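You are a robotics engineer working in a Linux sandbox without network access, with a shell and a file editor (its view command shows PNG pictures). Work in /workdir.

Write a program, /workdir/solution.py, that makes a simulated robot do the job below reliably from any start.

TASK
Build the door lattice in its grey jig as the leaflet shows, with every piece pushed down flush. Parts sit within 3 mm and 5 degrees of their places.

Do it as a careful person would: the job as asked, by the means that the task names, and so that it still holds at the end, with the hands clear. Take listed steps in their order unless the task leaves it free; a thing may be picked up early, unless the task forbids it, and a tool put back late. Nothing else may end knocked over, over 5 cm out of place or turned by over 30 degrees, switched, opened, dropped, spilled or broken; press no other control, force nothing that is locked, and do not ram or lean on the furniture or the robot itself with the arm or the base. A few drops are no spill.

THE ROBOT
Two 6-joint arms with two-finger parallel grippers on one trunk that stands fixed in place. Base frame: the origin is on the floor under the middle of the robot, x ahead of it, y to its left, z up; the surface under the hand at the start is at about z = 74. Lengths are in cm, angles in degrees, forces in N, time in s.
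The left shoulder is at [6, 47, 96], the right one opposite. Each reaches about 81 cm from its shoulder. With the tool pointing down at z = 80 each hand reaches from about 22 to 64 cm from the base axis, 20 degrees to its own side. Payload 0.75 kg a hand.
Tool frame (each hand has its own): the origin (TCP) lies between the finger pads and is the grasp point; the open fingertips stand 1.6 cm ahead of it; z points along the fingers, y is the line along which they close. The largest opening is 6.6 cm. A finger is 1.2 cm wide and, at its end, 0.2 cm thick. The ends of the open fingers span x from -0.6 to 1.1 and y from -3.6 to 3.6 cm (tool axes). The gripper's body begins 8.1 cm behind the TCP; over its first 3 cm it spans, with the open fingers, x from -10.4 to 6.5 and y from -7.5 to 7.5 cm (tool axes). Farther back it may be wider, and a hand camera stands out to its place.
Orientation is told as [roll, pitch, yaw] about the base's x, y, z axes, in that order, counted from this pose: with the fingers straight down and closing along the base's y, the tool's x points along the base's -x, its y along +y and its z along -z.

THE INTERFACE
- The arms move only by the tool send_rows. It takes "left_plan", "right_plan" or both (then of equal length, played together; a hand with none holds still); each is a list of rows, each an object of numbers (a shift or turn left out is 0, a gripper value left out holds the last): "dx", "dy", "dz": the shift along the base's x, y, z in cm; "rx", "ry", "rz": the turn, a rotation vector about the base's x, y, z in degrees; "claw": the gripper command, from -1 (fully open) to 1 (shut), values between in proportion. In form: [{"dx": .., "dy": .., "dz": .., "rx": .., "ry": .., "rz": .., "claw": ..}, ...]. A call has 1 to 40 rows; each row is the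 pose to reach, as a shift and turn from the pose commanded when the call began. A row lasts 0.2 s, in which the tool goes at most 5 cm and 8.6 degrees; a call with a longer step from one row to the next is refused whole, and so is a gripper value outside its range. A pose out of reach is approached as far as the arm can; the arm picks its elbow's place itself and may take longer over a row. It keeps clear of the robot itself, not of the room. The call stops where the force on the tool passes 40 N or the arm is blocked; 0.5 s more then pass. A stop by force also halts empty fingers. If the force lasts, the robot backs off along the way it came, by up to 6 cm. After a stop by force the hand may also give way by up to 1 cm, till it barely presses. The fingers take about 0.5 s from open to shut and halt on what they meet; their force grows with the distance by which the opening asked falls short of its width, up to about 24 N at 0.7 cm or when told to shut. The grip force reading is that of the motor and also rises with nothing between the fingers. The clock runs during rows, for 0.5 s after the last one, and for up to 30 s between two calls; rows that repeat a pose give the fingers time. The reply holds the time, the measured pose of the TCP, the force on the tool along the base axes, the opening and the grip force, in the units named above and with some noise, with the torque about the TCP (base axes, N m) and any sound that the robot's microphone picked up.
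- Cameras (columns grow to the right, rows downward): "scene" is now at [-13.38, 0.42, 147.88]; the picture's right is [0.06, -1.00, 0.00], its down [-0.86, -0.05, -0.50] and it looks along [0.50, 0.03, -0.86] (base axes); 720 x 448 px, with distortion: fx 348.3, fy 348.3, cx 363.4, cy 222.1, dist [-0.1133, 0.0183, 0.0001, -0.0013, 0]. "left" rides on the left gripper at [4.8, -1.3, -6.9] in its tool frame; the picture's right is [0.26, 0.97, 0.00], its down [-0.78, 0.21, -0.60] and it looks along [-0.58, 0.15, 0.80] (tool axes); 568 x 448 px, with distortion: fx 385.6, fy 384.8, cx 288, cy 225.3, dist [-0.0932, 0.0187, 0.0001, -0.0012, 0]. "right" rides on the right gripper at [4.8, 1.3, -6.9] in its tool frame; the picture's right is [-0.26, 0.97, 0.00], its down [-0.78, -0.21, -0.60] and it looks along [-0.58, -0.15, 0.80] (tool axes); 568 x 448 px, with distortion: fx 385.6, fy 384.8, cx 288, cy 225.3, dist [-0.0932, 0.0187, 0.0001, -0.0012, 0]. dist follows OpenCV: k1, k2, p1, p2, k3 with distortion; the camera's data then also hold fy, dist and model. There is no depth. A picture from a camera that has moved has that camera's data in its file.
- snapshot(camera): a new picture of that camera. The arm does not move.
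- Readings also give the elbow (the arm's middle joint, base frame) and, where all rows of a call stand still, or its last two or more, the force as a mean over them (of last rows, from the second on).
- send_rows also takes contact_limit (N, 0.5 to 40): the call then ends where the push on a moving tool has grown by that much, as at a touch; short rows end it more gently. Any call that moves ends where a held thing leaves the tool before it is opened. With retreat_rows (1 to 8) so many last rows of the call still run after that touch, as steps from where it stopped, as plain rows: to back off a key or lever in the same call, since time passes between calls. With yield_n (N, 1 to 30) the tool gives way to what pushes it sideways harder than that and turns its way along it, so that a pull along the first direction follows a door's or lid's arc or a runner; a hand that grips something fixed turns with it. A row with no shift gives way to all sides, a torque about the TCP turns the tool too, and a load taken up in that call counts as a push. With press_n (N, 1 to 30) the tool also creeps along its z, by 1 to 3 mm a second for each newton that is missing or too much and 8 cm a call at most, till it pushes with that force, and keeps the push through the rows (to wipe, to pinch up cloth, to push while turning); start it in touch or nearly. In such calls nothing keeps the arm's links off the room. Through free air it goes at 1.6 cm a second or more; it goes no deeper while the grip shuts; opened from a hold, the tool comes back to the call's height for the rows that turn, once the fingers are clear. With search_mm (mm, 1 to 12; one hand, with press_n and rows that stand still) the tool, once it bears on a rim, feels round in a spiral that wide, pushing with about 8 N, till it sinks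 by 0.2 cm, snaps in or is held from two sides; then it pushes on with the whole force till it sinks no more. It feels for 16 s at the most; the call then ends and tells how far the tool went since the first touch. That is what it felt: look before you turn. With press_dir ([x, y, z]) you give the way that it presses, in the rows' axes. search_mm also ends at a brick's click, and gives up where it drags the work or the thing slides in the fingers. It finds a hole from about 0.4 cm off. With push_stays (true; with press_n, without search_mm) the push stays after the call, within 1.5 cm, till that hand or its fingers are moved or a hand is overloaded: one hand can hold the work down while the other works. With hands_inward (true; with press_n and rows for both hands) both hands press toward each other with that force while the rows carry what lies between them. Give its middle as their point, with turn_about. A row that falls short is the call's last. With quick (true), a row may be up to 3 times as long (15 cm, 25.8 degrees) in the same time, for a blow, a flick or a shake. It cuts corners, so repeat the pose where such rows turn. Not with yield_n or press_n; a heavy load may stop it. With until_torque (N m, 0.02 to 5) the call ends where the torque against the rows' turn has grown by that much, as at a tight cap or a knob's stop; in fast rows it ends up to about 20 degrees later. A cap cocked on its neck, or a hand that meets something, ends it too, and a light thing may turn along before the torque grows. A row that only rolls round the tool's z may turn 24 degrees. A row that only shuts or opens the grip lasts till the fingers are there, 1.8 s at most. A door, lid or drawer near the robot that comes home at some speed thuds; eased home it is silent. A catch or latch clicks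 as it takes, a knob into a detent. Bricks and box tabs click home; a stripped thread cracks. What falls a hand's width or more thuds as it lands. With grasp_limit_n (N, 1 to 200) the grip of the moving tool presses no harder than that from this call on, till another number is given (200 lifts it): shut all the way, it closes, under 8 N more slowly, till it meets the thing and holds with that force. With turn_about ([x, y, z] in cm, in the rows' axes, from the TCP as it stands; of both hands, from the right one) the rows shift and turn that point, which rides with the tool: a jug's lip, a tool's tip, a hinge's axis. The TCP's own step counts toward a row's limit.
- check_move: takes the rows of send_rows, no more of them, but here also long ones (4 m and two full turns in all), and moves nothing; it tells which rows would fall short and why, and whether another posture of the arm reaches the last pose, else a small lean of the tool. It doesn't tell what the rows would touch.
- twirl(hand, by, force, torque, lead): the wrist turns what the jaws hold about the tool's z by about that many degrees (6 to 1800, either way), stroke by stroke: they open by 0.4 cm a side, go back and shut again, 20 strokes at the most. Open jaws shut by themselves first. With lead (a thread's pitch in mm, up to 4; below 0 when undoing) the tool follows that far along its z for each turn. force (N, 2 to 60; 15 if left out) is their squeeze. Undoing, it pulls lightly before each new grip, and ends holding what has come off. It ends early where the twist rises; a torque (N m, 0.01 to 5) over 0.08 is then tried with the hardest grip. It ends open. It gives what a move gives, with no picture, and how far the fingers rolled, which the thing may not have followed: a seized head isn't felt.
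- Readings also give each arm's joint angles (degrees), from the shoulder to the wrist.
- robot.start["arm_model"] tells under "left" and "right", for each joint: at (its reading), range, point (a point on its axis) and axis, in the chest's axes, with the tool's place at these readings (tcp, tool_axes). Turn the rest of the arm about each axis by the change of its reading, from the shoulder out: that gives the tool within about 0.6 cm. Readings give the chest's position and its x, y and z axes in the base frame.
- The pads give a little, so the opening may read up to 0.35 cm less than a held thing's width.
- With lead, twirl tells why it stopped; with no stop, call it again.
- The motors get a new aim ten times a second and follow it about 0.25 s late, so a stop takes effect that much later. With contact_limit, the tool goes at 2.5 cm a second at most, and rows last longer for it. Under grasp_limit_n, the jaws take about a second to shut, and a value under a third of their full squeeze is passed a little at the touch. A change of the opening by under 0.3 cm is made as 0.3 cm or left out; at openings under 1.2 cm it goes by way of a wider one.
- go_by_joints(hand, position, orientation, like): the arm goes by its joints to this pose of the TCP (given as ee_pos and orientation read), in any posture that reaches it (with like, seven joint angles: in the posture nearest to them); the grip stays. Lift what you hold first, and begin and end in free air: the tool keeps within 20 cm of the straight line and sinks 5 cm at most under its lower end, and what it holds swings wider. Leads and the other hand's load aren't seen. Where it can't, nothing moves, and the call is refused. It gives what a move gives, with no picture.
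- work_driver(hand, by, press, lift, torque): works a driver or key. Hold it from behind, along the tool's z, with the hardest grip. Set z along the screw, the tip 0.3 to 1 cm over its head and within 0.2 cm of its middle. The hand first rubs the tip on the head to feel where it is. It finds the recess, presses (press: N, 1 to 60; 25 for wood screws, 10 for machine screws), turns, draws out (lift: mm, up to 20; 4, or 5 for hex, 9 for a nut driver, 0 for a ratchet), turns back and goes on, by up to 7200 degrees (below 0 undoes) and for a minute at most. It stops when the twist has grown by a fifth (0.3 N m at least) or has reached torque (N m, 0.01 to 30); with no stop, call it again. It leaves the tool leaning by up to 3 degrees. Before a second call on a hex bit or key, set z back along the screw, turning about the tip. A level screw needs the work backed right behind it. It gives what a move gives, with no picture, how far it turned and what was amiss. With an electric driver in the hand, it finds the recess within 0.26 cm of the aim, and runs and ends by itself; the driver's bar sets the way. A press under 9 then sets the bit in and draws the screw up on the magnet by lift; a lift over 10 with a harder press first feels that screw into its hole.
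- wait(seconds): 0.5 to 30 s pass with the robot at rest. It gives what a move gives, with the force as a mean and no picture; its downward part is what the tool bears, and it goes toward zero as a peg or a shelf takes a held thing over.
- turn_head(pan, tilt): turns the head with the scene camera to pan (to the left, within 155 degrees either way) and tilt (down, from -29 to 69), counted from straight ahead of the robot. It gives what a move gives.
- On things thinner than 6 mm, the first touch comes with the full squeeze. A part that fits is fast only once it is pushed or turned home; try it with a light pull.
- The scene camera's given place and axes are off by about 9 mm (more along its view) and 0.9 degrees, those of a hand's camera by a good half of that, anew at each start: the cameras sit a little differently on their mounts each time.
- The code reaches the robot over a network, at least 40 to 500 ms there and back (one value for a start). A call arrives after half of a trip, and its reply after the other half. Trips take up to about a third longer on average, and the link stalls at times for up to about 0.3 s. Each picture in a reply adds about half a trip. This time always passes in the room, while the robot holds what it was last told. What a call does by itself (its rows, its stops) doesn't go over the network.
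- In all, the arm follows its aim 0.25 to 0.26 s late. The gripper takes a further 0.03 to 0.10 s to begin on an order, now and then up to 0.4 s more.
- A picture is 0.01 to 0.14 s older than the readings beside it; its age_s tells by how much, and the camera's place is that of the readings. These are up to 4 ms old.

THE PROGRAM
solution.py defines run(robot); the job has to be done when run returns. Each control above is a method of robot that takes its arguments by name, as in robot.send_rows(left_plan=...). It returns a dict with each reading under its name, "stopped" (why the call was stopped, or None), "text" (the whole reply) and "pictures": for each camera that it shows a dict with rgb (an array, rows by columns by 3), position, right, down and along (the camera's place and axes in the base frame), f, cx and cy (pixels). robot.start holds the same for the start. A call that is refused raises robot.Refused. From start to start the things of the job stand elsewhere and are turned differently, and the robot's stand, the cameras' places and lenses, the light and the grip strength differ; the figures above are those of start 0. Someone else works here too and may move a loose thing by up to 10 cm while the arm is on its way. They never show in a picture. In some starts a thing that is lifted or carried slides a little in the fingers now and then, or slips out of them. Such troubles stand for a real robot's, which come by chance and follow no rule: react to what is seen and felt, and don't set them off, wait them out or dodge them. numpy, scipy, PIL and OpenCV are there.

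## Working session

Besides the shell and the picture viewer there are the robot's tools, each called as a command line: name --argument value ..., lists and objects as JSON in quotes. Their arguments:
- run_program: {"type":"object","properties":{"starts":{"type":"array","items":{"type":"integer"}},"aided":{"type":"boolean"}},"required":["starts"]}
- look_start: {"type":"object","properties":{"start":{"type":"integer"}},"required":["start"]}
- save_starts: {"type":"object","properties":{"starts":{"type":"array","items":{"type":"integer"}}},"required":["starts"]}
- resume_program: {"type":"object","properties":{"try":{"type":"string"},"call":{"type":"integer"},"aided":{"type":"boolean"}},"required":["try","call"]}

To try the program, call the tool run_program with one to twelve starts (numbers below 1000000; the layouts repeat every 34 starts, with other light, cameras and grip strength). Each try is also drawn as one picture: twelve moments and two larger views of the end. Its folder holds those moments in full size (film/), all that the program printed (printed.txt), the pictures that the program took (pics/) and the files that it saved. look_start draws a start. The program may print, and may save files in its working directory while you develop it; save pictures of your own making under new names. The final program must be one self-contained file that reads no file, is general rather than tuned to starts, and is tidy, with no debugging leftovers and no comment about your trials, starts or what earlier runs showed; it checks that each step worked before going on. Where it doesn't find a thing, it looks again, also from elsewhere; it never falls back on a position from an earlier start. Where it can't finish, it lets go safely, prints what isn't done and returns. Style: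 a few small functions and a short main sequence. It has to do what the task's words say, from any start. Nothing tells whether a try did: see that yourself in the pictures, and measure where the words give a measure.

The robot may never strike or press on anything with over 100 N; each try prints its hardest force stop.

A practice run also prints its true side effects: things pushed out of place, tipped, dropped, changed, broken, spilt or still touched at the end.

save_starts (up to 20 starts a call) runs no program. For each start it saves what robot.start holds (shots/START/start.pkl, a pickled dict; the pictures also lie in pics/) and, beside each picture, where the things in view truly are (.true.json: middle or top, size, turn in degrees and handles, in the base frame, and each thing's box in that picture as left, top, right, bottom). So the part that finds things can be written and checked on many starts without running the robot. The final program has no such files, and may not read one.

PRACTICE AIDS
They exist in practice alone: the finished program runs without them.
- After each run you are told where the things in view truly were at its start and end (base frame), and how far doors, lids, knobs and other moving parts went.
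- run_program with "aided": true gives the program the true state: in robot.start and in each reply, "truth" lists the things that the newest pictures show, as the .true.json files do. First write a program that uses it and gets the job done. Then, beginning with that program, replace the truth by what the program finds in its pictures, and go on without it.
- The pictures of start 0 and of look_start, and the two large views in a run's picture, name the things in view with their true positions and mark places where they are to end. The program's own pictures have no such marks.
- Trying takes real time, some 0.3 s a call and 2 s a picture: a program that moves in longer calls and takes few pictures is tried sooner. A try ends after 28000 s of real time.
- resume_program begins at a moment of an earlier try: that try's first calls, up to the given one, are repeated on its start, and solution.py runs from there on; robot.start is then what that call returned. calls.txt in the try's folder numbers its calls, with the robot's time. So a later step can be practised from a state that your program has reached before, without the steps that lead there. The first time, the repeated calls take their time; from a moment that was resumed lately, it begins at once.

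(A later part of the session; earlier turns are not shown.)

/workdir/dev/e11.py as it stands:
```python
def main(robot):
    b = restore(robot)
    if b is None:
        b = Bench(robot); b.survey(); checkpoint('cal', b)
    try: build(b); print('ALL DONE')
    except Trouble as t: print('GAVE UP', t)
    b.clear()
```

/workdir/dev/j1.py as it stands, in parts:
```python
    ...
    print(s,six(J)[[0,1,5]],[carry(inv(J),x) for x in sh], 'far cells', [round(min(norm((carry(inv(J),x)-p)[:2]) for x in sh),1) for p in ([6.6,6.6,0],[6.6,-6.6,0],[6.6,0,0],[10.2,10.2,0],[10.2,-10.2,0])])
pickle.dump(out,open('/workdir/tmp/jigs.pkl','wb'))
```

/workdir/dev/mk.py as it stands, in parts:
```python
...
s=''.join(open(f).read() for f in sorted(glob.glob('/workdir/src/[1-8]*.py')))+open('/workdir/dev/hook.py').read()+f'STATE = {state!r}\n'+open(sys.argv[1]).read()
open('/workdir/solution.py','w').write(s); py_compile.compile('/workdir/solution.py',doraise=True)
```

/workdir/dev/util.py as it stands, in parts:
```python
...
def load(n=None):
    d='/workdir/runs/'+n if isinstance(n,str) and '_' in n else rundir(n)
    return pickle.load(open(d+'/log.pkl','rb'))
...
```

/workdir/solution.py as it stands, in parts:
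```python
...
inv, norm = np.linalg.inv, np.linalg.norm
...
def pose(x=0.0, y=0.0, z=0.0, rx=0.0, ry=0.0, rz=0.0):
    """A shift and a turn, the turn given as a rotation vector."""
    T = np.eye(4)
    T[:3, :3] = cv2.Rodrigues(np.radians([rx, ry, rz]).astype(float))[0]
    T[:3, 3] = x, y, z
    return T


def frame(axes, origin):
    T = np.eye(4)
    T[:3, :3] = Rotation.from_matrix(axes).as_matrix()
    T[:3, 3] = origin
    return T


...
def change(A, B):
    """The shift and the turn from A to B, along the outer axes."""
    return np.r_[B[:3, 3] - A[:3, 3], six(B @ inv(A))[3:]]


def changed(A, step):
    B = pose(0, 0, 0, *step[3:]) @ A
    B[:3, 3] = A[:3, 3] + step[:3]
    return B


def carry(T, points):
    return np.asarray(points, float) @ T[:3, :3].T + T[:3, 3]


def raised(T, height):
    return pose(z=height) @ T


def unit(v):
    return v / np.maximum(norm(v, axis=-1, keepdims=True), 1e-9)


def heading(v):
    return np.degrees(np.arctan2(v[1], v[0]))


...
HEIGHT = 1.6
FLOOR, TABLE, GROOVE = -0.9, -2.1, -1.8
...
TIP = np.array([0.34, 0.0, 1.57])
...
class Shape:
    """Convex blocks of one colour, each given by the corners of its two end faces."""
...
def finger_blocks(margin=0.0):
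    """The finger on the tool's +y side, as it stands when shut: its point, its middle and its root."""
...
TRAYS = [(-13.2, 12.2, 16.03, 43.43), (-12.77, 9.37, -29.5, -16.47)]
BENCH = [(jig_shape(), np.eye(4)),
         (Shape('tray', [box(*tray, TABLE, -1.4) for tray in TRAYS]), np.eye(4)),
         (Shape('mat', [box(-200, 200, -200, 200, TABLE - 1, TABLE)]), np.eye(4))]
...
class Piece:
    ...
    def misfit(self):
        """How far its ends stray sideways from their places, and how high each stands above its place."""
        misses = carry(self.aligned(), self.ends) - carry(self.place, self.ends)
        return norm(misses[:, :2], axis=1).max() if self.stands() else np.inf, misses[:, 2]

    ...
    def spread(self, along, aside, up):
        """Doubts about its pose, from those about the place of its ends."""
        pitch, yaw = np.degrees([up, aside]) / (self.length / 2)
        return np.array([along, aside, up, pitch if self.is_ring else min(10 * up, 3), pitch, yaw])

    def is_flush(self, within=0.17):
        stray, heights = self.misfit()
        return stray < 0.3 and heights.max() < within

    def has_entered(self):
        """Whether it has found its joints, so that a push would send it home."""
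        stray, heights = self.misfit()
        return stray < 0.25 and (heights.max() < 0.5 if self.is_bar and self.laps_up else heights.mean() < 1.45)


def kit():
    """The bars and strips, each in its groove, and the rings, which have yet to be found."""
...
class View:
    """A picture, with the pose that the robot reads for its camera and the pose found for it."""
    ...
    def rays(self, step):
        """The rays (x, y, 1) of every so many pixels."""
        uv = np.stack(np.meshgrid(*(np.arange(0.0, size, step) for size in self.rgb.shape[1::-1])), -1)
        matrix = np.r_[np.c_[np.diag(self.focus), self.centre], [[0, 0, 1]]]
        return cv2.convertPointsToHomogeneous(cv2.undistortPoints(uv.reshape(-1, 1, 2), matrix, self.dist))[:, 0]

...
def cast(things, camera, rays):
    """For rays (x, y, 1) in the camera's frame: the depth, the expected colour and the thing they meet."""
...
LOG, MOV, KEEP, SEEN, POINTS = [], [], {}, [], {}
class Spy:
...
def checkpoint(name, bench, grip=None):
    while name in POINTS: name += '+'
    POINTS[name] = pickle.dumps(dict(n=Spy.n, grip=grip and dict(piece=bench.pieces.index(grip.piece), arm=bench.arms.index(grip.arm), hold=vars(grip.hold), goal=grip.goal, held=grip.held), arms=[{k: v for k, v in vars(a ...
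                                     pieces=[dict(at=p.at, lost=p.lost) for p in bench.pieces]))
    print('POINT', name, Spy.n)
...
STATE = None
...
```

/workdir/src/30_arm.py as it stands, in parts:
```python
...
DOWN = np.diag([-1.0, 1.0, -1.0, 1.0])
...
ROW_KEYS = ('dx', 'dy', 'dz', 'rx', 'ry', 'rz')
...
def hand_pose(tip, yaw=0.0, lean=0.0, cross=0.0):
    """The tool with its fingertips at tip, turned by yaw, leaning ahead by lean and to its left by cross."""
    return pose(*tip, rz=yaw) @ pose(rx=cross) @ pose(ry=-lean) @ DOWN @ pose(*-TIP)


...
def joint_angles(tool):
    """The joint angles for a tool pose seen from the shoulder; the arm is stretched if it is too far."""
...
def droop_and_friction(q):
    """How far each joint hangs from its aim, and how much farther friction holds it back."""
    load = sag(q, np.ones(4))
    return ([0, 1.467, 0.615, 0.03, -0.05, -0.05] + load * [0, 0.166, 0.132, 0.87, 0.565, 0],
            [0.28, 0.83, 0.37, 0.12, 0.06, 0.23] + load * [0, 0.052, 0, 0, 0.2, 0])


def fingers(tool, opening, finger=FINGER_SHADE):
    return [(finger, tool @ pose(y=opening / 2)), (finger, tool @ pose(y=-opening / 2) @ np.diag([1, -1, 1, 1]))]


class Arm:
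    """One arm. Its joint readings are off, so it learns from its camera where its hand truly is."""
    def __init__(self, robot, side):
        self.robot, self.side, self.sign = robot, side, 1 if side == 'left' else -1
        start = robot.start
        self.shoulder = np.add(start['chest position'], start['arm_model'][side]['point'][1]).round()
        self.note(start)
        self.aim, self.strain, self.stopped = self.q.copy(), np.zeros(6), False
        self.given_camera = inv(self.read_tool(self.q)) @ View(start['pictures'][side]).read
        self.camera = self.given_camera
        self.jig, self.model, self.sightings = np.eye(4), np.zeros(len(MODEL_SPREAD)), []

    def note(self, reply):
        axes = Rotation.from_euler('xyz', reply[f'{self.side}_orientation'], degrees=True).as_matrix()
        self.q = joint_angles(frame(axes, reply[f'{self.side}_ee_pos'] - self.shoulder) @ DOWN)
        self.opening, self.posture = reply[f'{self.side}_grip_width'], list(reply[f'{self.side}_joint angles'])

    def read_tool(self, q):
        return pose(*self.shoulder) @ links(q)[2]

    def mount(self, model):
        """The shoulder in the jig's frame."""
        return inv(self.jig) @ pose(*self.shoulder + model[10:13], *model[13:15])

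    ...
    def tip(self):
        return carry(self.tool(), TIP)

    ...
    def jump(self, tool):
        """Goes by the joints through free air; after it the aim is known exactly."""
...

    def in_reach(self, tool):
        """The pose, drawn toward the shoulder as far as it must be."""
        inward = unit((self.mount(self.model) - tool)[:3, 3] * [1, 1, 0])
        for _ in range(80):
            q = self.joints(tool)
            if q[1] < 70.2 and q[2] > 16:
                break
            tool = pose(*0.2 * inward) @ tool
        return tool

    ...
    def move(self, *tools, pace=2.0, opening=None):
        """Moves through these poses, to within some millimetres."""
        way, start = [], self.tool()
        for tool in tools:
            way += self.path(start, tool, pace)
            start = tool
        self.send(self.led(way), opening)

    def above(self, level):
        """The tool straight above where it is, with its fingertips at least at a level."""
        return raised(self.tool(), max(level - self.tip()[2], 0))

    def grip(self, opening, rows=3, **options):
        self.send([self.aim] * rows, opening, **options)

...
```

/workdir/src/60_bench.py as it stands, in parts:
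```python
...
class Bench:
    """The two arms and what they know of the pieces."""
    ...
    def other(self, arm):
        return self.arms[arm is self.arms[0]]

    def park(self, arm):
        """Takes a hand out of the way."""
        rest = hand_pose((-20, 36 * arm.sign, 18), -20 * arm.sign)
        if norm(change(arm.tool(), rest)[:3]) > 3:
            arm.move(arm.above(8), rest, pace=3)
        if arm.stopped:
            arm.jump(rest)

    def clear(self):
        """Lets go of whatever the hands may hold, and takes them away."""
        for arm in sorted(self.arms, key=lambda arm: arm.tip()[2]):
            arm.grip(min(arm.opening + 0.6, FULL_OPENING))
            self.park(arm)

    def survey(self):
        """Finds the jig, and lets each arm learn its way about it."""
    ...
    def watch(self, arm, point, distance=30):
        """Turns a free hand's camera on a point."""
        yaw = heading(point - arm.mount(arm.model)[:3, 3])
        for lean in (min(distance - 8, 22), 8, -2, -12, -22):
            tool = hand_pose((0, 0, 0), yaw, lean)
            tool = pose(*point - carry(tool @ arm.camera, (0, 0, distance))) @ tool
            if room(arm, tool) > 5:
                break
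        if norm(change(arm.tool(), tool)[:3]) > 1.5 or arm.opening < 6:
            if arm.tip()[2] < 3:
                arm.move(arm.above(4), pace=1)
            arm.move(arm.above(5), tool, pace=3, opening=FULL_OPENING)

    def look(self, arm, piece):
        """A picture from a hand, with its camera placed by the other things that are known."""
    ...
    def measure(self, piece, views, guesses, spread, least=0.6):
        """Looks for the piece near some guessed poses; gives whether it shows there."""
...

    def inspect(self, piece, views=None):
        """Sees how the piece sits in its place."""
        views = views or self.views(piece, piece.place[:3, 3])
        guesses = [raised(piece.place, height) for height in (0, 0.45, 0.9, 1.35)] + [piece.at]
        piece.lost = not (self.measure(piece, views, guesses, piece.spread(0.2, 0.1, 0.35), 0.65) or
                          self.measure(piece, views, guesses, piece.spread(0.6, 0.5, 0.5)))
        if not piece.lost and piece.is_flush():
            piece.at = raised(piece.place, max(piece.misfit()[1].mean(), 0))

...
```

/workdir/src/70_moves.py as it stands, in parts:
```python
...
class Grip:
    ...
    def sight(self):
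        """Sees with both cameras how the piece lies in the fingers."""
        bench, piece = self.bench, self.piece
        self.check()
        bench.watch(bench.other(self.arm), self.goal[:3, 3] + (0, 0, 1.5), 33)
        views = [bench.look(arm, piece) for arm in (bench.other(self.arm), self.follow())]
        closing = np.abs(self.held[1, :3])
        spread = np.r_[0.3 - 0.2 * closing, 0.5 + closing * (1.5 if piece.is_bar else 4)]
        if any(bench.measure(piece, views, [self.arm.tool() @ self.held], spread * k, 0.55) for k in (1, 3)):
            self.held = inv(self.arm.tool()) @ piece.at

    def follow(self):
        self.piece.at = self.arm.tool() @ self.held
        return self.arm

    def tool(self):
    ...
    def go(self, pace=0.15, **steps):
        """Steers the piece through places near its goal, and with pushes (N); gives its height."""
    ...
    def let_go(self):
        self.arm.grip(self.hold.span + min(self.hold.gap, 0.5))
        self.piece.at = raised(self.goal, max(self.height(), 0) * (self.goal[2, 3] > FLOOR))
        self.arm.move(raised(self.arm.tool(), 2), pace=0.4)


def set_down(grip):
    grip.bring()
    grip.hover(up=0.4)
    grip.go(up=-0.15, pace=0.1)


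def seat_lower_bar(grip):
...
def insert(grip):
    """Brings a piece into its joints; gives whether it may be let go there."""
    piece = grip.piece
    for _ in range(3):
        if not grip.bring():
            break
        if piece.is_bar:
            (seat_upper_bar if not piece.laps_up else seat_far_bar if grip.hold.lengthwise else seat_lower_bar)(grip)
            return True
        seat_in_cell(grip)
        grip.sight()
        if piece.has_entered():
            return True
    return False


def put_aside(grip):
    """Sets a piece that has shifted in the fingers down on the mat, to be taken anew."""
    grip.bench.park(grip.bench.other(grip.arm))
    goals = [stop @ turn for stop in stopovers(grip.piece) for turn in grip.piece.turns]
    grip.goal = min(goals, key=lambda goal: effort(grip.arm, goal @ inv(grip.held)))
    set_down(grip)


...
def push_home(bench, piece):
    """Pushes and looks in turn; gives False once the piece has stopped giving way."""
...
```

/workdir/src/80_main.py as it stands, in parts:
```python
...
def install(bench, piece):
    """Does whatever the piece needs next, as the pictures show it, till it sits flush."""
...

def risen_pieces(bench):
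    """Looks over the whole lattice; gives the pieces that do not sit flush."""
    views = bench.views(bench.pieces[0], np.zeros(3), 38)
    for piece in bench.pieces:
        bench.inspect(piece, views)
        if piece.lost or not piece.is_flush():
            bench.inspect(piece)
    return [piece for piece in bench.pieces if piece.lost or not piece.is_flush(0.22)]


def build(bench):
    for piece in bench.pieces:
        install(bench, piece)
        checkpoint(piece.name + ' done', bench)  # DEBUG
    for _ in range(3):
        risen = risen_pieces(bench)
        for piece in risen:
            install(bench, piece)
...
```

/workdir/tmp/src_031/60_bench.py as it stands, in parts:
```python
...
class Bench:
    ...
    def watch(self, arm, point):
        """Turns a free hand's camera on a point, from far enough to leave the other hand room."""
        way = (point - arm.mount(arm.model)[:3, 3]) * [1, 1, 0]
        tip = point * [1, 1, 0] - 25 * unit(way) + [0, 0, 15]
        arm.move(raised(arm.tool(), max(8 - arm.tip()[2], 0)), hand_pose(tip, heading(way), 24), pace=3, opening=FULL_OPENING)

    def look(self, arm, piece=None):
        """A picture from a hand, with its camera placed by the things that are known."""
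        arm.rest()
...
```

```bash
cd /workdir && python3 - <<'EOF'
def sub(path, old, new, count=1):
    s=open(path).read(); assert old in s, (path, old); open(path,'w').write(s.replace(old,new,count))
a='src/30_arm.py'
sub(a,'''    def in_reach(self''','''    def recover(self):
        """After a stop, lifts the hand and makes sure of its aim again."""
        if self.stopped:
            self.move(self.above(7), pace=1)
            self.jump(self.tool())

    def in_reach(self''')
b='src/60_bench.py'
sub(b,'''        if norm(change(arm.tool(), rest)[:3]) > 3:
            arm.move(arm.above(8), rest, pace=3)
        if arm.stopped:
            arm.jump(rest)
''','''        arm.recover()
        if norm(change(arm.tool(), rest)[:3]) > 3:
            arm.move(arm.above(8), rest, pace=3)
''')
s=open(b).read(); i=s.index("        yaw = heading(point - arm.mount"); j=s.index("        if norm(change(arm.tool(), tool)[:3]) > 1.5")
s=s[:i]+'''        way = (point - arm.mount(arm.model)[:3, 3]) * [1, 1, 0]
        back, height = norm(way) - np.clip(norm(way) - 0.83 * distance, 24, 56), 8 + 0.28 * distance
        tool = hand_pose((0, 0, 0), 0, np.clip(heading((height, back)) - 36, -20, 30))
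        tool = pose(rz=heading(way) - heading((tool @ arm.camera)[:3, 2])) @ tool
        tool = pose(*point - back * unit(way) + (0, 0, height) - (tool @ arm.camera)[:3, 3]) @ tool
'''+s[j:]
s=s.replace('''    def inspect(self, piece, views=None):
        """Sees how the piece sits in its place."""
        views = views or self.views(piece, piece.place[:3, 3])
''','''    def inspect(self, piece):
        """Sees how the piece sits in its place."""
        views = self.views(piece, piece.place[:3, 3])
''')
open(b,'w').write(s)
m='src/70_moves.py'
sub(m,'''        self.piece.at = raised(self.goal, max(self.height(), 0) * (self.goal[2, 3] > FLOOR))
''','')
sub(m,'''    grip.go(up=-0.15, pace=0.1)
''','''    grip.go(up=-0.15, pace=0.1)
    grip.piece.at = grip.goal
''')
sub(m,'''seat_lower_bar)(grip)
''','''seat_lower_bar)(grip)
            piece.at = grip.goal
''')
sub(m,'''        views = [bench.look(arm, piece) for arm in (bench.other(self.arm), self.follow())]
''','''        self.follow()
        views = [bench.look(arm, piece) for arm in (bench.other(self.arm), self.arm)]
''')
sub(m,'''        self.piece.at = self.arm.tool() @ self.held
        return self.arm
''','''        self.piece.at = self.arm.tool() @ self.held
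''')
sub(m,'''    grip.bench.park(grip.bench.other(grip.arm))
''','''    grip.arm.recover()
    grip.bench.park(grip.bench.other(grip.arm))
''')
s=open('src/80_main.py').read(); i=s.index('def risen_pieces')
s=s[:i]+'''def risen_pieces(bench):
    """Looks over the whole lattice; gives the pieces that do not sit flush."""
    views = bench.views(bench.pieces[0], np.zeros(3), 38)
    for piece in bench.pieces:
        bench.measure(piece, views, [piece.at, raised(piece.at, 0.45)], piece.spread(0.05, 0.05, 0.2), 0.7)
    return [piece for piece in bench.pieces if not piece.is_flush(0.2)]


def build(bench):
    for piece in bench.pieces:
        install(bench, piece)
        checkpoint(piece.name + ' done', bench)  # DEBUG
    for piece in risen_pieces(bench):
        bench.inspect(piece)
        if not piece.lost and not piece.is_flush():
            push_home(bench, piece)
'''
open('src/80_main.py','w').write(s)
EOF
cat > dev/mock.py <<'EOF'
# a crude stand-in for the robot, to shake out errors in the code: mock.py [drop call] [drop mode]
import sys,pickle,time,os
os.chdir('/workdir/tmp')
exec(compile(open('/workdir/solution.py').read(),'solution.py','exec'))
L=pickle.load(open('/workdir/runs/013_start0/log.pkl','rb')); ST=L[3]; SCENE=[l for l in L[0] if l['cam']=='scene'][0]['pic']; del L
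JIG=pose(56.3,-3,76.1); rng=np.random.default_rng(1)
EVENTS=eval(sys.argv[1]) if len(sys.argv)>1 else {}
class Robot:
    class Refused(Exception): pass
    def __init__(s):
        s.start=ST; s.a={k:Arm(s,k) for k in ('left','right')}; s.P=kit(); s.held={}; s.lifts=0; s.timer=None
        for a in s.a.values(): a.jig=JIG; a.cmd=a.read_tool(a.q); a.want=6.6
        for p,(x,y,r) in zip(s.P[16:],((19.5,-30,10),(3.8,-34.8,30),(-6.2,-36.9,50),(-20,-29,70))): p.at=pose(x,y,-1.3,rz=r)
        if STATE:
            for p,d in zip(s.P,pickle.loads(zlib.decompress(base64.b64decode(STATE)))['pieces']):
                if not d.get('lost'): p.at=d['at']
        for p in s.P[:EVENTS.get('skip',0)]: p.at=p.place
    def reply(s,stopped=None):
        r=dict(stopped=stopped,text='')
        for k,a in s.a.items():
            T=a.read_tool(a.q); r[k+'_ee_pos']=T[:3,3].tolist(); r[k+'_orientation']=Rotation.from_matrix((T@DOWN)[:3,:3]).as_euler('xyz',degrees=True).tolist()
            r[k+'_grip_width']=a.opening; r[k+'_joint angles']=[0]*7
        return r
    def follow(s,a):
        aim=joint_angles(pose(*-a.shoulder)@a.cmd); d,f=droop_and_friction(a.q); before=a.tip(); a.q=np.clip(a.q,aim+d-f,aim+d+f)
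        if a.side in s.held: p,H=s.held[a.side]; p.at=a.tool()@H
        elif a.want<0.1 or abs(a.want-4.2)<.01:
            for p in s.P:
                t=carry(inv(p.at)@a.tool(),TIP+[-.48*(a.tool()[2,2]>-.99),0,0])
                if t[2]<0.6 and before[2]>p.at[2,3]+0.3 and abs(t[0])<p.length/2 and abs(t[1])<p.width/2+.3 and p.has_entered(): p.at=p.place
    def land(s,p):
        st,h=p.misfit()
        if st<0.35: p.at=raised(p.place,0 if p.is_bar and p.laps_up else 1.1); return
        x,y=p.at[:2,3]; ground=0.7 if max(abs(x),abs(y))<13 else -1.4 if any(a<x<b and c<y<d for a,b,c,d in TRAYS) else TABLE
        yaw=heading(p.at[:2,0]); roll=90*np.round(heading((p.at[2,2],p.at[2,1]))/90)
        p.at=pose(x,y,ground+(p.width if roll%180 else HEIGHT)/2,rz=yaw)@pose(rx=roll)
    def claw(s,a,want):
        a.want=want
        if a.side in s.held:
            if want>a.opening+0.2:
                p=s.held.pop(a.side)[0]; a.opening=want
                if not any(q is p for q,_ in s.held.values()): s.land(p)
            return
        for p in s.P if want<0.1 and a.opening>0.3 else ():
            pts=np.c_[np.linspace(-a.opening/2,a.opening/2,133)]*[0,1,0]+[.34,0,1.2]; loc=carry(inv(p.at)@a.tool(),pts)
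            ins=np.any([(loc@n.T-o<=0).all(1) for n,o in p.shape.planes],0)
            if ins.any():
                y=pts[ins,1]; H=pose(y=-(y.max()+y.min())/2)@inv(a.tool())@p.at; a.opening=np.ptp(y)-0.05; s.held[a.side]=p,H; s.lifts+=1
                s.timer=EVENTS.get(s.lifts) and [12,EVENTS[s.lifts]]; return
        a.opening=want
    def send_rows(s,left_plan=None,right_plan=None,**kw):
        for k,plan in (('left',left_plan),('right',right_plan)):
            a=s.a[k]; c0=a.cmd; last=c0; assert plan is None or 0<len(plan)<=40
            for row in plan or ():
                a.cmd=changed(c0,np.array([row.get(n,0) for n in ROW_KEYS])); d=change(last,a.cmd); last=a.cmd
                assert norm(d[:3])<=5 and norm(d[3:])<=8.6,d
                s.follow(a)
                o=s.a['left' if k=='right' else 'right']
                A,B=[carry(x.tool(),[(0,y,z) for y,z in ((0,1),(0,-5),(5,-10),(-5,-10),(0,-15),(0,-22))]) for x in (a,o)]
                gap=norm(A[:,None]-B[None],axis=2).min()
                if gap<9 and len(s.held)<2: print('CLOSE',round(gap,1),Spy.n)
                if 'claw' in row: s.claw(a,(1-row['claw'])/2*6.6)
                if s.timer and k in s.held:
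                    s.timer[0]-=1
                    if s.timer[0]==0:
                        mode=s.timer[1]; p,H=s.held[k]; s.timer=None; print('MOCK',mode,p.name)
                        if mode=='slide': s.held[k]=p,pose(.3,0,.2,0,6,0)@H
                        else:
                            del s.held[k]; a.opening=0; p.at=pose(*mode[:2],0,rz=mode[2])@pose(rx=mode[3]); s.land(p); a.cmd=a.read_tool(a.q); return s.reply('left the tool')
        return s.reply()
    def go_by_joints(s,hand,position,orientation,like=None):
        a=s.a[hand]; a.cmd=frame(Rotation.from_euler('xyz',orientation,degrees=True).as_matrix(),position)@DOWN
        a.q=joint_angles(pose(*-a.shoulder)@a.cmd); s.follow(a); return s.reply()
    def turn_head(s,pan,tilt): return s.reply()
    def snapshot(s,camera):
        pic=dict(SCENE if camera=='scene' else ST['pictures'][camera]); v=View(pic); th=BENCH+[(p.shape,p.at) for p in s.P]
        if camera=='scene': at=inv(JIG)@v.read
        else:
            a=s.a[camera]; at=a.tool()@a.given_camera; R=JIG@at
            pic.update(position=R[:3,3],right=R[:3,0],down=R[:3,1],along=R[:3,2])
            for b in s.a.values(): th+=fingers(b.tool(),b.opening,FINGERS)
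        key=(camera,); 
        if key not in RAYS: RAYS[key]=v.rays(1)
        pic['rgb']=cast(th,at,RAYS[key])[1].reshape(v.rgb.shape).clip(0,255).astype(np.uint8)
        return dict(s.reply(),pictures={camera:pic})
RAYS={}; FINGERS=Shape('robot',finger_blocks())
def keep(*a): LOG.clear()
r=Robot(); t=time.time(); spy=Spy(r); b=Bench(spy)
for p in b.pieces[:EVENTS.get('skip',0)]: p.at=p.place; p.lost=False
if EVENTS.get('survey'): b.survey()
else:
    for a in b.arms: a.jig=JIG; a.jump(hand_pose((-20,36*a.sign,18),-20*a.sign))
build(b); b.clear()
print('calls',Spy.n,'time',time.time()-t,[p.name for p in r.P if not p.is_flush()])
EOF
python3 dev/mk.py dev/e11.py && timeout 570 python3 -u dev/mock.py "{'skip':14,1:'slide'}" 2>&1 | grep -v "look\|settle\|  go \|press" | cut -c1-170 | tail -80
```

```text
    measure strip 7 1.0 [-0.01  0.    0.   -0.04  0.08 -0.02] [-6.61  6.6   0.95 -0.07  0.06 44.98]
    measure strip 7 1.0 [ 0.    0.01  1.1   0.14 -0.03 -0.05] [  -6.6     6.59    1.      0.03   -0.18 -135.05]
   push strip 7 left [0.  0.  0.8] [ -2.62  -9.77 -29.92] 24
    measure strip 7 1.0 [ 0.    0.    1.1  -0.02  0.04 -0.02] [  -6.6     6.6     1.      0.04    0.04 -135.02]
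   push strip 7 left [-2.2  0.   0.8] [ -2.62  -9.77 -29.92] 27
    measure strip 7 1.0 [-0.   -0.    1.1  -0.13  0.08  0.03] [  -6.6     6.6     1.      0.03    0.19 -134.97]
   push strip 7 left [-2.2  0.   0.8] [ -2.62  -9.77 -29.92] 30
    measure strip 7 1.0 [-0.   -0.    1.1  -0.13  0.08  0.03] [  -6.6     6.6     1.      0.03    0.19 -134.97]
strip 7 right (0, 0, 0, 25, 0.5) True 2.0
    measure strip 7 1.0 [-0.01 -0.   -0.   -0.01 -0.07 -0.02] [  -6.6     6.61    0.99   -0.06    0.16 -134.98]
      gripped 0.4393939393939395 [-0.  0. -0. -0. -0.  0.]
POINT strip 7 held++ 146
    measure strip 7 1.0 [-0.   -0.    0.   -0.1  -0.05 -0.01] [-6.6   6.6   3.01 -0.09 -0.1  45.04]
    measure strip 7 1.0 [-0.01  0.    0.   -0.04  0.08 -0.02] [-6.61  6.6   0.95 -0.07  0.06 44.98]
    measure strip 7 1.0 [ 0.    0.01  1.1   0.14 -0.03 -0.05] [  -6.6     6.59    1.      0.03   -0.18 -135.05]
   push strip 7 left [0.  0.  0.8] [ -2.62  -9.77 -29.92] 24
    measure strip 7 1.0 [ 0.    0.    1.1  -0.02  0.04 -0.02] [  -6.6     6.6     1.      0.04    0.04 -135.02]
   push strip 7 left [-2.2  0.   0.8] [ -2.62  -9.77 -29.92] 27
    measure strip 7 1.0 [-0.   -0.    1.1  -0.13  0.08  0.03] [  -6.6     6.6     1.      0.03    0.19 -134.97]
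   push strip 7 left [-2.2  0.   0.8] [ -2.62  -9.77 -29.92] 30
    measure strip 7 1.0 [-0.   -0.    1.1  -0.13  0.08  0.03] [  -6.6     6.6     1.      0.03    0.19 -134.97]
strip 7 right (0, 0, 0, 25, 0.5) True 2.0
    measure strip 7 1.0 [-0.01 -0.   -0.   -0.01 -0.07 -0.02] [  -6.6     6.61    0.99   -0.06    0.16 -134.98]
      gripped 0.4393939393939395 [-0.  0. -0. -0. -0.  0.]
POINT strip 7 held+++ 214
    measure strip 7 1.0 [-0.   -0.    0.   -0.1  -0.05 -0.01] [-6.6   6.6   3.01 -0.09 -0.1  45.04]
    measure strip 7 1.0 [-0.01  0.    0.   -0.04  0.08 -0.02] [-6.61  6.6   0.95 -0.07  0.06 44.98]
    measure strip 7 1.0 [ 0.    0.01  1.1   0.14 -0.03 -0.05] [  -6.6     6.59    1.      0.03   -0.18 -135.05]
   push strip 7 left [0.  0.  0.8] [ -2.62  -9.77 -29.92] 24
    measure strip 7 1.0 [ 0.    0.    1.1  -0.02  0.04 -0.02] [  -6.6     6.6     1.      0.04    0.04 -135.02]
   push strip 7 left [-2.2  0.   0.8] [ -2.62  -9.77 -29.92] 27
    measure strip 7 1.0 [-0.   -0.    1.1  -0.13  0.08  0.03] [  -6.6     6.6     1.      0.03    0.19 -134.97]
   push strip 7 left [-2.2  0.   0.8] [ -2.62  -9.77 -29.92] 30
    measure strip 7 1.0 [-0.   -0.    1.1  -0.13  0.08  0.03] [  -6.6     6.6     1.      0.03    0.19 -134.97]
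strip 7 right (0, 0, 0, 25, 0.5) True 2.0
    measure strip 7 1.0 [-0.01 -0.   -0.   -0.01 -0.07 -0.02] [  -6.6     6.61    0.99   -0.06    0.16 -134.98]
      gripped 0.4393939393939395 [-0.  0. -0. -0. -0.  0.]
POINT strip 7 held++++ 282
    measure strip 7 1.0 [-0.   -0.    0.   -0.1  -0.05 -0.01] [-6.6   6.6   3.01 -0.09 -0.1  45.04]
    measure strip 7 1.0 [-0.01  0.    0.   -0.04  0.08 -0.02] [-6.61  6.6   0.95 -0.07  0.06 44.98]
    measure strip 7 1.0 [ 0.    0.01  1.1   0.14 -0.03 -0.05] [  -6.6     6.59    1.      0.03   -0.18 -135.05]
   push strip 7 left [0.  0.  0.8] [ -2.62  -9.77 -29.92] 24
    measure strip 7 1.0 [ 0.    0.    1.1  -0.02  0.04 -0.02] [  -6.6     6.6     1.      0.04    0.04 -135.02]
   push strip 7 left [-2.2  0.   0.8] [ -2.62  -9.77 -29.92] 27
    measure strip 7 1.0 [-0.   -0.    1.1  -0.13  0.08  0.03] [  -6.6     6.6     1.      0.03    0.19 -134.97]
   push strip 7 left [-2.2  0.   0.8] [ -2.62  -9.77 -29.92] 30
    measure strip 7 1.0 [-0.   -0.    1.1  -0.13  0.08  0.03] [  -6.6     6.6     1.      0.03    0.19 -134.97]
strip 7 right (0, 0, 0, 25, 0.5) True 2.0
    measure strip 7 1.0 [-0.01 -0.   -0.   -0.01 -0.07 -0.02] [  -6.6     6.61    0.99   -0.06    0.16 -134.98]
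      gripped 0.4393939393939395 [-0.  0. -0. -0. -0.  0.]
POINT strip 7 held+++++ 350
    measure strip 7 1.0 [-0.   -0.    0.   -0.1  -0.05 -0.01] [-6.6   6.6   3.01 -0.09 -0.1  45.04]
    measure strip 7 1.0 [-0.01  0.    0.   -0.04  0.08 -0.02] [-6.61  6.6   0.95 -0.07  0.06 44.98]
    measure strip 7 1.0 [ 0.    0.01  1.1   0.14 -0.03 -0.05] [  -6.6     6.59    1.      0.03   -0.18 -135.05]
   push strip 7 left [0.  0.  0.8] [ -2.62  -9.77 -29.92] 24
    measure strip 7 1.0 [ 0.    0.    1.1  -0.02  0.04 -0.02] [  -6.6     6.6     1.      0.04    0.04 -135.02]
   push strip 7 left [-2.2  0.   0.8] [ -2.62  -9.77 -29.92] 27
    measure strip 7 1.0 [-0.   -0.    1.1  -0.13  0.08  0.03] [  -6.6     6.6     1.      0.03    0.19 -134.97]
   push strip 7 left [-2.2  0.   0.8] [ -2.62  -9.77 -29.92] 30
    measure strip 7 1.0 [-0.   -0.    1.1  -0.13  0.08  0.03] [  -6.6     6.6     1.      0.03    0.19 -134.97]
strip 7 right (0, 0, 0, 25, 0.5) True 2.0
    measure strip 7 1.0 [-0.01 -0.   -0.   -0.01 -0.07 -0.02] [  -6.6     6.61    0.99   -0.06    0.16 -134.98]
      gripped 0.4393939393939395 [-0.  0. -0. -0. -0.  0.]
POINT strip 7 held++++++ 418
    measure strip 7 1.0 [-0.   -0.    0.   -0.1  -0.05 -0.01] [-6.6   6.6   3.01 -0.09 -0.1  45.04]
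    measure strip 7 1.0 [-0.01  0.    0.   -0.04  0.08 -0.02] [-6.61  6.6   0.95 -0.07  0.06 44.98]
    measure strip 7 1.0 [ 0.    0.01  1.1   0.14 -0.03 -0.05] [  -6.6     6.59    1.      0.03   -0.18 -135.05]
   push strip 7 left [0.  0.  0.8] [ -2.62  -9.77 -29.92] 24
    measure strip 7 1.0 [ 0.    0.    1.1  -0.02  0.04 -0.02] [  -6.6     6.6     1.      0.04    0.04 -135.02]
   push strip 7 left [-2.2  0.   0.8] [ -2.62  -9.77 -29.92] 27
    measure strip 7 1.0 [-0.   -0.    1.1  -0.13  0.08  0.03] [  -6.6     6.6     1.      0.03    0.19 -134.97]
   push strip 7 left [-2.2  0.   0.8] [ -2.62  -9.77 -29.92] 30
    measure strip 7 1.0 [-0.   -0.    1.1  -0.13  0.08  0.03] [  -6.6     6.6     1.      0.03    0.19 -134.97]
Traceback (most recent call last):
  File "/workdir/dev/mock.py", line 93, in <module>
    build(b); b.clear()
    ~~~~~^^^
  File "solution.py", line 1324, in build
  File "solution.py", line 1311, in install
Trouble: strip 7 does not go in
```

```bash
cd /workdir && sed -i 's/TIP+\[-.48\*/TIP+[.48*/; s/if t\[2\]<0.6 and/if t[2]<0.8 and/' dev/mock.py && (timeout 570 python3 -u dev/mock.py "{'skip':14,1:'slide',2:(-17,-8,30,0)}" 2>&1 | grep -v "look\|settle\|  go \|press" | cut -c1-170 > tmp/m1.txt &) ; timeout 570 python3 -u dev/mock.py "{'survey':1}" 2>&1 | grep -v "look\|settle\|  go \|press" | cut -c1-170 > tmp/m2.txt; cat tmp/m1.txt; grep -v "measure\|POINT\|gripped" tmp/m2.txt
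```

```text
POINT bar 1 done 2
POINT bar 2 done 2
POINT bar 3 done 2
POINT bar 4 done 2
POINT bar 5 done 2
POINT bar 6 done 2
POINT bar 7 done 2
POINT bar 8 done 2
POINT strip 1 done 2
POINT strip 2 done 2
POINT strip 3 done 2
POINT strip 4 done 2
POINT strip 5 done 2
POINT strip 6 done 2
strip 7 right (0, 0, 0, 25, 0.5) True 2.1
    measure strip 7 1.0 [ 0.01 -0.   -0.   -0.02  0.02 -0.01] [  4.31 -24.79  -1.    -0.02   0.02  -0.01]
      gripped 0.4393939393939393 [-0.04  0.01 -0.01 -0.02 -0.05  0.01]
MOCK slide strip 7
POINT strip 7 held 11
    measure strip 7 1.0 [-0.36  0.   -0.33  0.    5.87  0.03] [-6.86  6.35  2.68 -2.3   5.57 44.99]
    measure strip 7 1.0 [ 0.   -0.   -0.01  0.04  0.11 -0.02] [-6.6   6.6   0.94  0.    0.12 44.98]
    measure strip 7 1.0 [ 0.    0.01  1.1   0.15 -0.02 -0.05] [  -6.6     6.59    1.      0.04   -0.19 -135.05]
   push strip 7 left [0.  0.  0.8] [ -2.62  -9.77 -29.92] 24
    measure strip 7 1.0 [-0.01 -0.   -0.   -0.22  0.09  0.14] [  -6.59    6.61   -0.1    -0.      0.3  -134.86]
POINT strip 7 done 44
strip 8 right (0, 0, 0, 0, 0.5) True 1.3
    measure strip 8 1.0 [-0.01  0.   -0.    0.   -0.01  0.03] [  4.29 -28.38  -1.     0.    -0.01   0.03]
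      gripped 0.4393939393939395 [-0.  0. -0. -0. -0.  0.]
MOCK (-17, -8, 30, 0) strip 8
   STOP 54 left the tool
strip 8: the right arm was stopped
    seek strip 8 4.3 -28.4 0.89 [  3.93 -33.91  -0.27   6.77   8.74 -30.5 ]
    seek strip 8 3.9 -33.9 0.91 [  4.28 -35.58  -2.1    1.37  11.85 -27.59]
    measure strip 8 0.71 [-0.46 -0.68 -0.32 13.92  9.9  -2.24] [  3.51 -35.94  -2.3   17.2   18.19 -31.04]
strip 8 right (0, 0, 0, 10, 0.5) True 1.6
    measure strip 8 0.69 [ 0.09 -0.15  0.01  0.12  0.14 -2.52] [  3.5  -36.12  -2.35  16.99  18.71 -33.53]
      gripped 0.0 [ 0. -0.  0.  0.  0. -0.]
strip 8: strip 8 is not in the fingers
    seek strip 8 3.5 -36.1 0.91 [  4.3  -35.49  -2.17   4.35  11.09 -25.86]
    measure strip 8 0.68 [-0.52 -0.43 -0.38 10.87 12.06  0.34] [  3.6  -35.6   -2.45  17.8   20.45 -26.06]
strip 8 right (0, 0, 0, 10, 0.5) True 1.6
    measure strip 8 0.54 [ 0.14 -0.22  0.01  0.17  0.09 -4.08] [  3.61 -35.85  -2.55  17.3   21.18 -30.08]
      gripped 0.0 [ 0. -0.  0.  0.  0. -0.]
strip 8: strip 8 is not in the fingers
    seek strip 8 3.6 -35.8 0.9 [  4.3  -34.23  -0.5   -1.7   13.86 -25.7 ]
    measure strip 8 0.62 [-0.65 -0.15  0.26 13.21 10.01  6.65] [  3.73 -34.09  -0.09  14.27  20.65 -20.69]
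strip 8 right (0, 0, 0, 10, 0.5) True 1.6
    measure strip 8 0.56 [ 0.43  0.38  0.02  0.34  0.05 -8.62] [  4.26 -33.88  -0.17  13.09  21.77 -29.24]
      gripped 0.0 [-0.  0. -0. -0. -0. -0.]
strip 8: strip 8 is not in the fingers
    seek strip 8 4.3 -33.9 0.9 [  4.36 -34.18  -0.54   1.39  12.57 -26.97]
    measure strip 8 0.62 [-0.28  0.    0.21  9.96  9.37  3.04] [  4.17 -34.07  -0.28  13.67  19.3  -24.87]
strip 8 right (0, 0, 0, 10, 0.5) True 1.6
    measure strip 8 0.56 [ 0.31  0.29  0.    0.29  0.07 -7.1 ] [  4.56 -33.93  -0.35  12.82  20.23 -31.91]
      gripped 0.0 [-0.  0. -0. -0. -0. -0.]
strip 8: strip 8 is not in the fingers
    seek strip 8 4.6 -33.9 0.89 [  4.77 -35.76  -2.47  -5.98  12.1  -20.45]
    measure strip 8 0.68 [ -0.96  -0.99  -0.09  18.41   9.05 -11.07] [  3.54 -36.34  -2.24  12.75  17.08 -33.68]
strip 8 right (0, 0, 0, 10, 0.5) True 1.6
    measure strip 8 0.53 [-0.07 -0.07  0.01  0.17  0.06 -2.17] [  3.45 -36.36  -2.22  12.63  17.36 -35.84]
      gripped 0.0 [-0.02  0.03 -0.03 -0.04 -0.05 -0.01]
strip 8: strip 8 is not in the fingers
    seek strip 8 3.4 -36.4 0.9 [  4.65 -35.62  -2.24  -0.8    9.34 -21.6 ]
    measure strip 8 0.61 [-0.41 -0.11 -0.64 13.01 13.76 -3.27] [  4.13 -35.57  -2.8   14.43  20.44 -25.9 ]
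strip 8 right (0, 0, 0, 10, 0.5) True 1.8
    measure strip 8 0.47 [-0.03 -0.34  0.01  0.08  0.07 -3.85] [  3.95 -35.86  -2.83  13.86  21.02 -29.7 ]
      gripped 0.0 [ 0. -0.  0.  0.  0. -0.]
strip 8: strip 8 is not in the fingers
    seek strip 8 3.9 -35.9 0.9 [  4.4  -35.47  -2.24   4.11  10.33 -28.41]
    measure strip 8 0.7 [-0.59 -0.5  -0.32 13.26 13.76  2.13] [  3.6  -35.6   -2.45  20.7   20.37 -26.85]
strip 8 right (0, 0, 0, 10, 0.5) True 1.6
    measure strip 8 0.62 [ 0.02 -0.18  0.01  0.15  0.06 -3.59] [  3.53 -35.77  -2.5   20.26  21.09 -30.39]
      gripped 0.0 [ 0. -0.  0.  0.  0. -0.]
strip 8: strip 8 is not in the fingers
    seek strip 8 3.5 -35.8 0.9 [  4.2  -34.21  -0.37  -1.79  13.28 -21.78]
    measure strip 8 0.63 [-0.54 -0.08  0.17 14.06 10.01  2.47] [  3.72 -34.08  -0.08  14.26  20.41 -20.99]
strip 8 right (0, 0, 0, 10, 0.5) True 1.6
    measure strip 8 0.55 [ 0.2   0.42  0.02  0.2   0.05 -8.77] [  4.06 -33.78  -0.07  12.93  21.58 -29.66]
      gripped 0.0 [-0.  0. -0. -0. -0. -0.]
strip 8: strip 8 is not in the fingers
    seek strip 8 4.1 -33.8 0.91 [  4.21 -34.24  -0.36   4.02  13.39 -25.94]
    measure strip 8 0.66 [-0.64 -0.02  0.19  8.91  9.75  4.42] [  3.69 -34.01  -0.02  15.46  20.71 -22.22]
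strip 8 right (0, 0, 0, 10, 0.5) True 1.6
    measure strip 8 0.58 [ 0.38  0.34  0.01  0.22 -0.01 -7.36] [  4.16 -33.83  -0.1   14.37  21.72 -29.49]
      gripped 0.0 [-0.  0. -0. -0. -0. -0.]
strip 8: strip 8 is not in the fingers
    seek strip 8 4.2 -33.8 0.88 [  4.23 -34.05  -0.5    5.02   9.56 -27.12]
    measure strip 8 0.66 [-0.55 -0.19  0.39  6.58 13.55  5.23] [  3.72 -34.02  -0.03  15.08  20.98 -21.79]
strip 8 right (0, 0, 0, 10, 0.5) True 1.6
    measure strip 8 0.57 [ 0.37  0.35  0.    0.16  0.1  -7.31] [  4.18 -33.83  -0.12  13.96  22.07 -28.99]
      gripped 0.0 [-0.  0. -0. -0. -0. -0.]
strip 8: strip 8 is not in the fingers
    seek strip 8 4.2 -33.8 0.9 [  4.46 -35.64  -2.21   4.1    9.2  -27.07]
    measure strip 8 0.69 [-0.75 -0.61 -0.23 12.93 12.78 -2.94] [  3.49 -35.82  -2.33  19.63  18.8  -30.49]
strip 8 right (0, 0, 0, 10, 0.5) True 1.6
    measure strip 8 0.72 [ 0.14 -0.12  0.01  0.17  0.03 -2.1 ] [  3.54 -35.99  -2.41  19.49  19.18 -32.58]
      gripped 0.0 [ 0. -0.  0.  0.  0. -0.]
strip 8: strip 8 is not in the fingers
    seek strip 8 3.5 -36.0 0.9 [  4.43 -35.51  -2.14   4.08  10.57 -24.97]
    measure strip 8 0.7 [-0.63 -0.66 -0.29 12.1  10.45 -3.74] [  3.54 -35.82  -2.32  17.96  18.36 -29.4 ]
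strip 8 right (0, 0, 0, 10, 0.5) True 1.6
    measure strip 8 0.64 [ 0.13 -0.22  0.01  0.22  0.08 -3.79] [  3.54 -36.05  -2.41  17.63  19.02 -33.15]
      gripped 0.0 [ 0. -0.  0.  0.  0. -0.]
strip 8: strip 8 is not in the fingers
    seek strip 8 3.5 -36.1 0.9 [  4.32 -35.51  -2.17   2.77  10.47 -25.98]
    measure strip 8 0.68 [-0.49 -0.71 -0.2  12.41 10.35 -3.17] [  3.54 -35.92  -2.28  17.06  17.9  -29.96]
strip 8 right (0, 0, 0, 10, 0.5) True 1.6
    measure strip 8 0.67 [ 0.12 -0.2   0.01  0.19  0.15 -3.65] [  3.53 -36.14  -2.36  16.76  18.59 -33.56]
      gripped 0.0 [ 0. -0.  0.  0.  0. -0.]
strip 8: strip 8 is not in the fingers
Traceback (most recent call last):
  File "/workdir/dev/mock.py", line 93, in <module>
    build(b); b.clear()
    ~~~~~^^^
  File "solution.py", line 1324, in build
  File "solution.py", line 1311, in install
Trouble: strip 8 does not go in
bar 1 left (0, 0, 0, 10, 1.2) False 18.4
bar 1 right (11.3, 0.4, 90, 34, 0.96) True 14.2
bar 2 left (0, 0, 180, 10, 0.6) False 9.7
bar 2 right (8.0, 0.0, 180, 30, 0.6) True 5.6
bar 3 left (8.0, 0.0, 180, 20, 0.6) True 3.6
bar 4 left (0, 0, 0, 20, 1.2) True 2.1
bar 5 left (0, 0, 180, 20, 1.2) True 2.1
   push bar 5 left [0.  0.  0.8] [ -5.24 -19.54 -29.69] 24
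bar 6 left (6.7, 0.0, 180, 20, 0.6) True 3.9
   push bar 6 left [0.  0.  0.8] [-13.74 -33.16 -43.56] 24
bar 7 left (0, 0, 180, 10, 0.6) False 6.4
bar 7 right (5.2, 0.0, 180, 10, 0.6) True 2.3
   push bar 7 right [0.  0.  0.8] [  5.24 -19.54  29.69] 24
bar 8 left (0, 0, 0, 10, 1.2) False 5.3
bar 8 right (0, 0, 0, 10, 1.2) True 1.3
   push bar 8 right [0.  0.  0.8] [ 1.31 -9.94 14.96] 24
strip 1 right (2.7, 0.0, 180, 44, 0.5) True 6.9
   push strip 1 left [0.8 0.  0.8] [-11.51 -42.97 -28.5 ] 24
strip 2 right (2.2, -0.4, -90, 30, 3.89) True 12.9
   push strip 2 right [-0.8  0.   0.8] [  7.85 -29.31  29.31] 24
strip 3 right (0, 0, 0, 0, 0.5) False 4.8
strip 3: strip 3 is not in the fingers
    seek strip 3 -7.7 -24.8 0.94 [ -7.61 -24.66  -0.62  -0.12   0.06   0.54]
strip 3 right (0, 0, 0, 0, 0.5) False 4.9
strip 3: strip 3 is not in the fingers
    seek strip 3 -7.7 -24.8 0.94 [ -7.56 -24.65  -0.61  -0.64   0.17   0.56]
strip 3 right (0, 0, 0, 0, 0.5) False 4.9
strip 3: strip 3 is not in the fingers
    seek strip 3 -7.7 -24.8 0.94 [ -7.61 -24.67  -0.59   0.26   0.36   0.44]
strip 3 right (0, 0, 0, 0, 0.5) False 4.8
strip 3: strip 3 is not in the fingers
    seek strip 3 -7.7 -24.8 0.94 [ -7.56 -24.64  -0.61   0.02   0.34   0.7 ]
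strip 3 right (0, 0, 0, 0, 0.5) False 4.9
strip 3: strip 3 is not in the fingers
    seek strip 3 -7.7 -24.8 0.94 [ -7.61 -24.65  -0.6   -0.63   0.32   0.65]
strip 3 right (0, 0, 180, 0, 0.5) False 4.9
strip 3: strip 3 is not in the fingers
    seek strip 3 -7.7 -24.8 0.94 [ -7.55 -24.65  -0.61   0.28   0.6    0.49]
strip 3 right (0, 0, 0, 0, 0.5) False 4.8
strip 3: strip 3 is not in the fingers
    seek strip 3 -7.7 -24.8 0.94 [ -7.61 -24.66  -0.6   -0.49   0.44   0.63]
strip 3 right (0, 0, 0, 0, 0.5) False 4.9
strip 3: strip 3 is not in the fingers
    seek strip 3 -7.7 -24.8 0.94 [ -7.57 -24.65  -0.6   -0.17   0.36   0.53]
strip 3 right (0, 0, 0, 0, 0.5) False 4.9
strip 3: strip 3 is not in the fingers
    seek strip 3 -7.7 -24.8 0.94 [ -7.61 -24.66  -0.59   0.06   0.44   0.54]
strip 3 right (0, 0, 0, 0, 0.5) False 4.8
strip 3: strip 3 is not in the fingers
    seek strip 3 -7.7 -24.8 0.94 [ -7.55 -24.64  -0.61  -0.46   0.11   0.52]
strip 3 right (0, 0, 0, 0, 0.5) False 4.9
strip 3: strip 3 is not in the fingers
    seek strip 3 -7.7 -24.8 0.94 [ -7.54 -24.64  -0.62   0.27   0.15   0.64]
strip 3 right (0, 0, 0, 0, 0.5) False 4.9
strip 3: strip 3 is not in the fingers
    seek strip 3 -7.7 -24.8 0.94 [ -7.6  -24.66  -0.59  -0.14   0.26   0.7 ]
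strip 3 right (0, 0, 0, 0, 0.5) False 4.9
strip 3: strip 3 is not in the fingers
    seek strip 3 -7.7 -24.8 0.94 [ -7.57 -24.65  -0.59  -0.02   0.74   0.68]
strip 3 right (0, 0, 0, 0, 0.5) False 4.9
strip 3: strip 3 is not in the fingers
Traceback (most recent call last):
  File "/workdir/dev/mock.py", line 93, in <module>
    build(b); b.clear()
    ~~~~~^^^
  File "solution.py", line 1324, in build
  File "solution.py", line 1311, in install
Trouble: strip 3 does not go in
```

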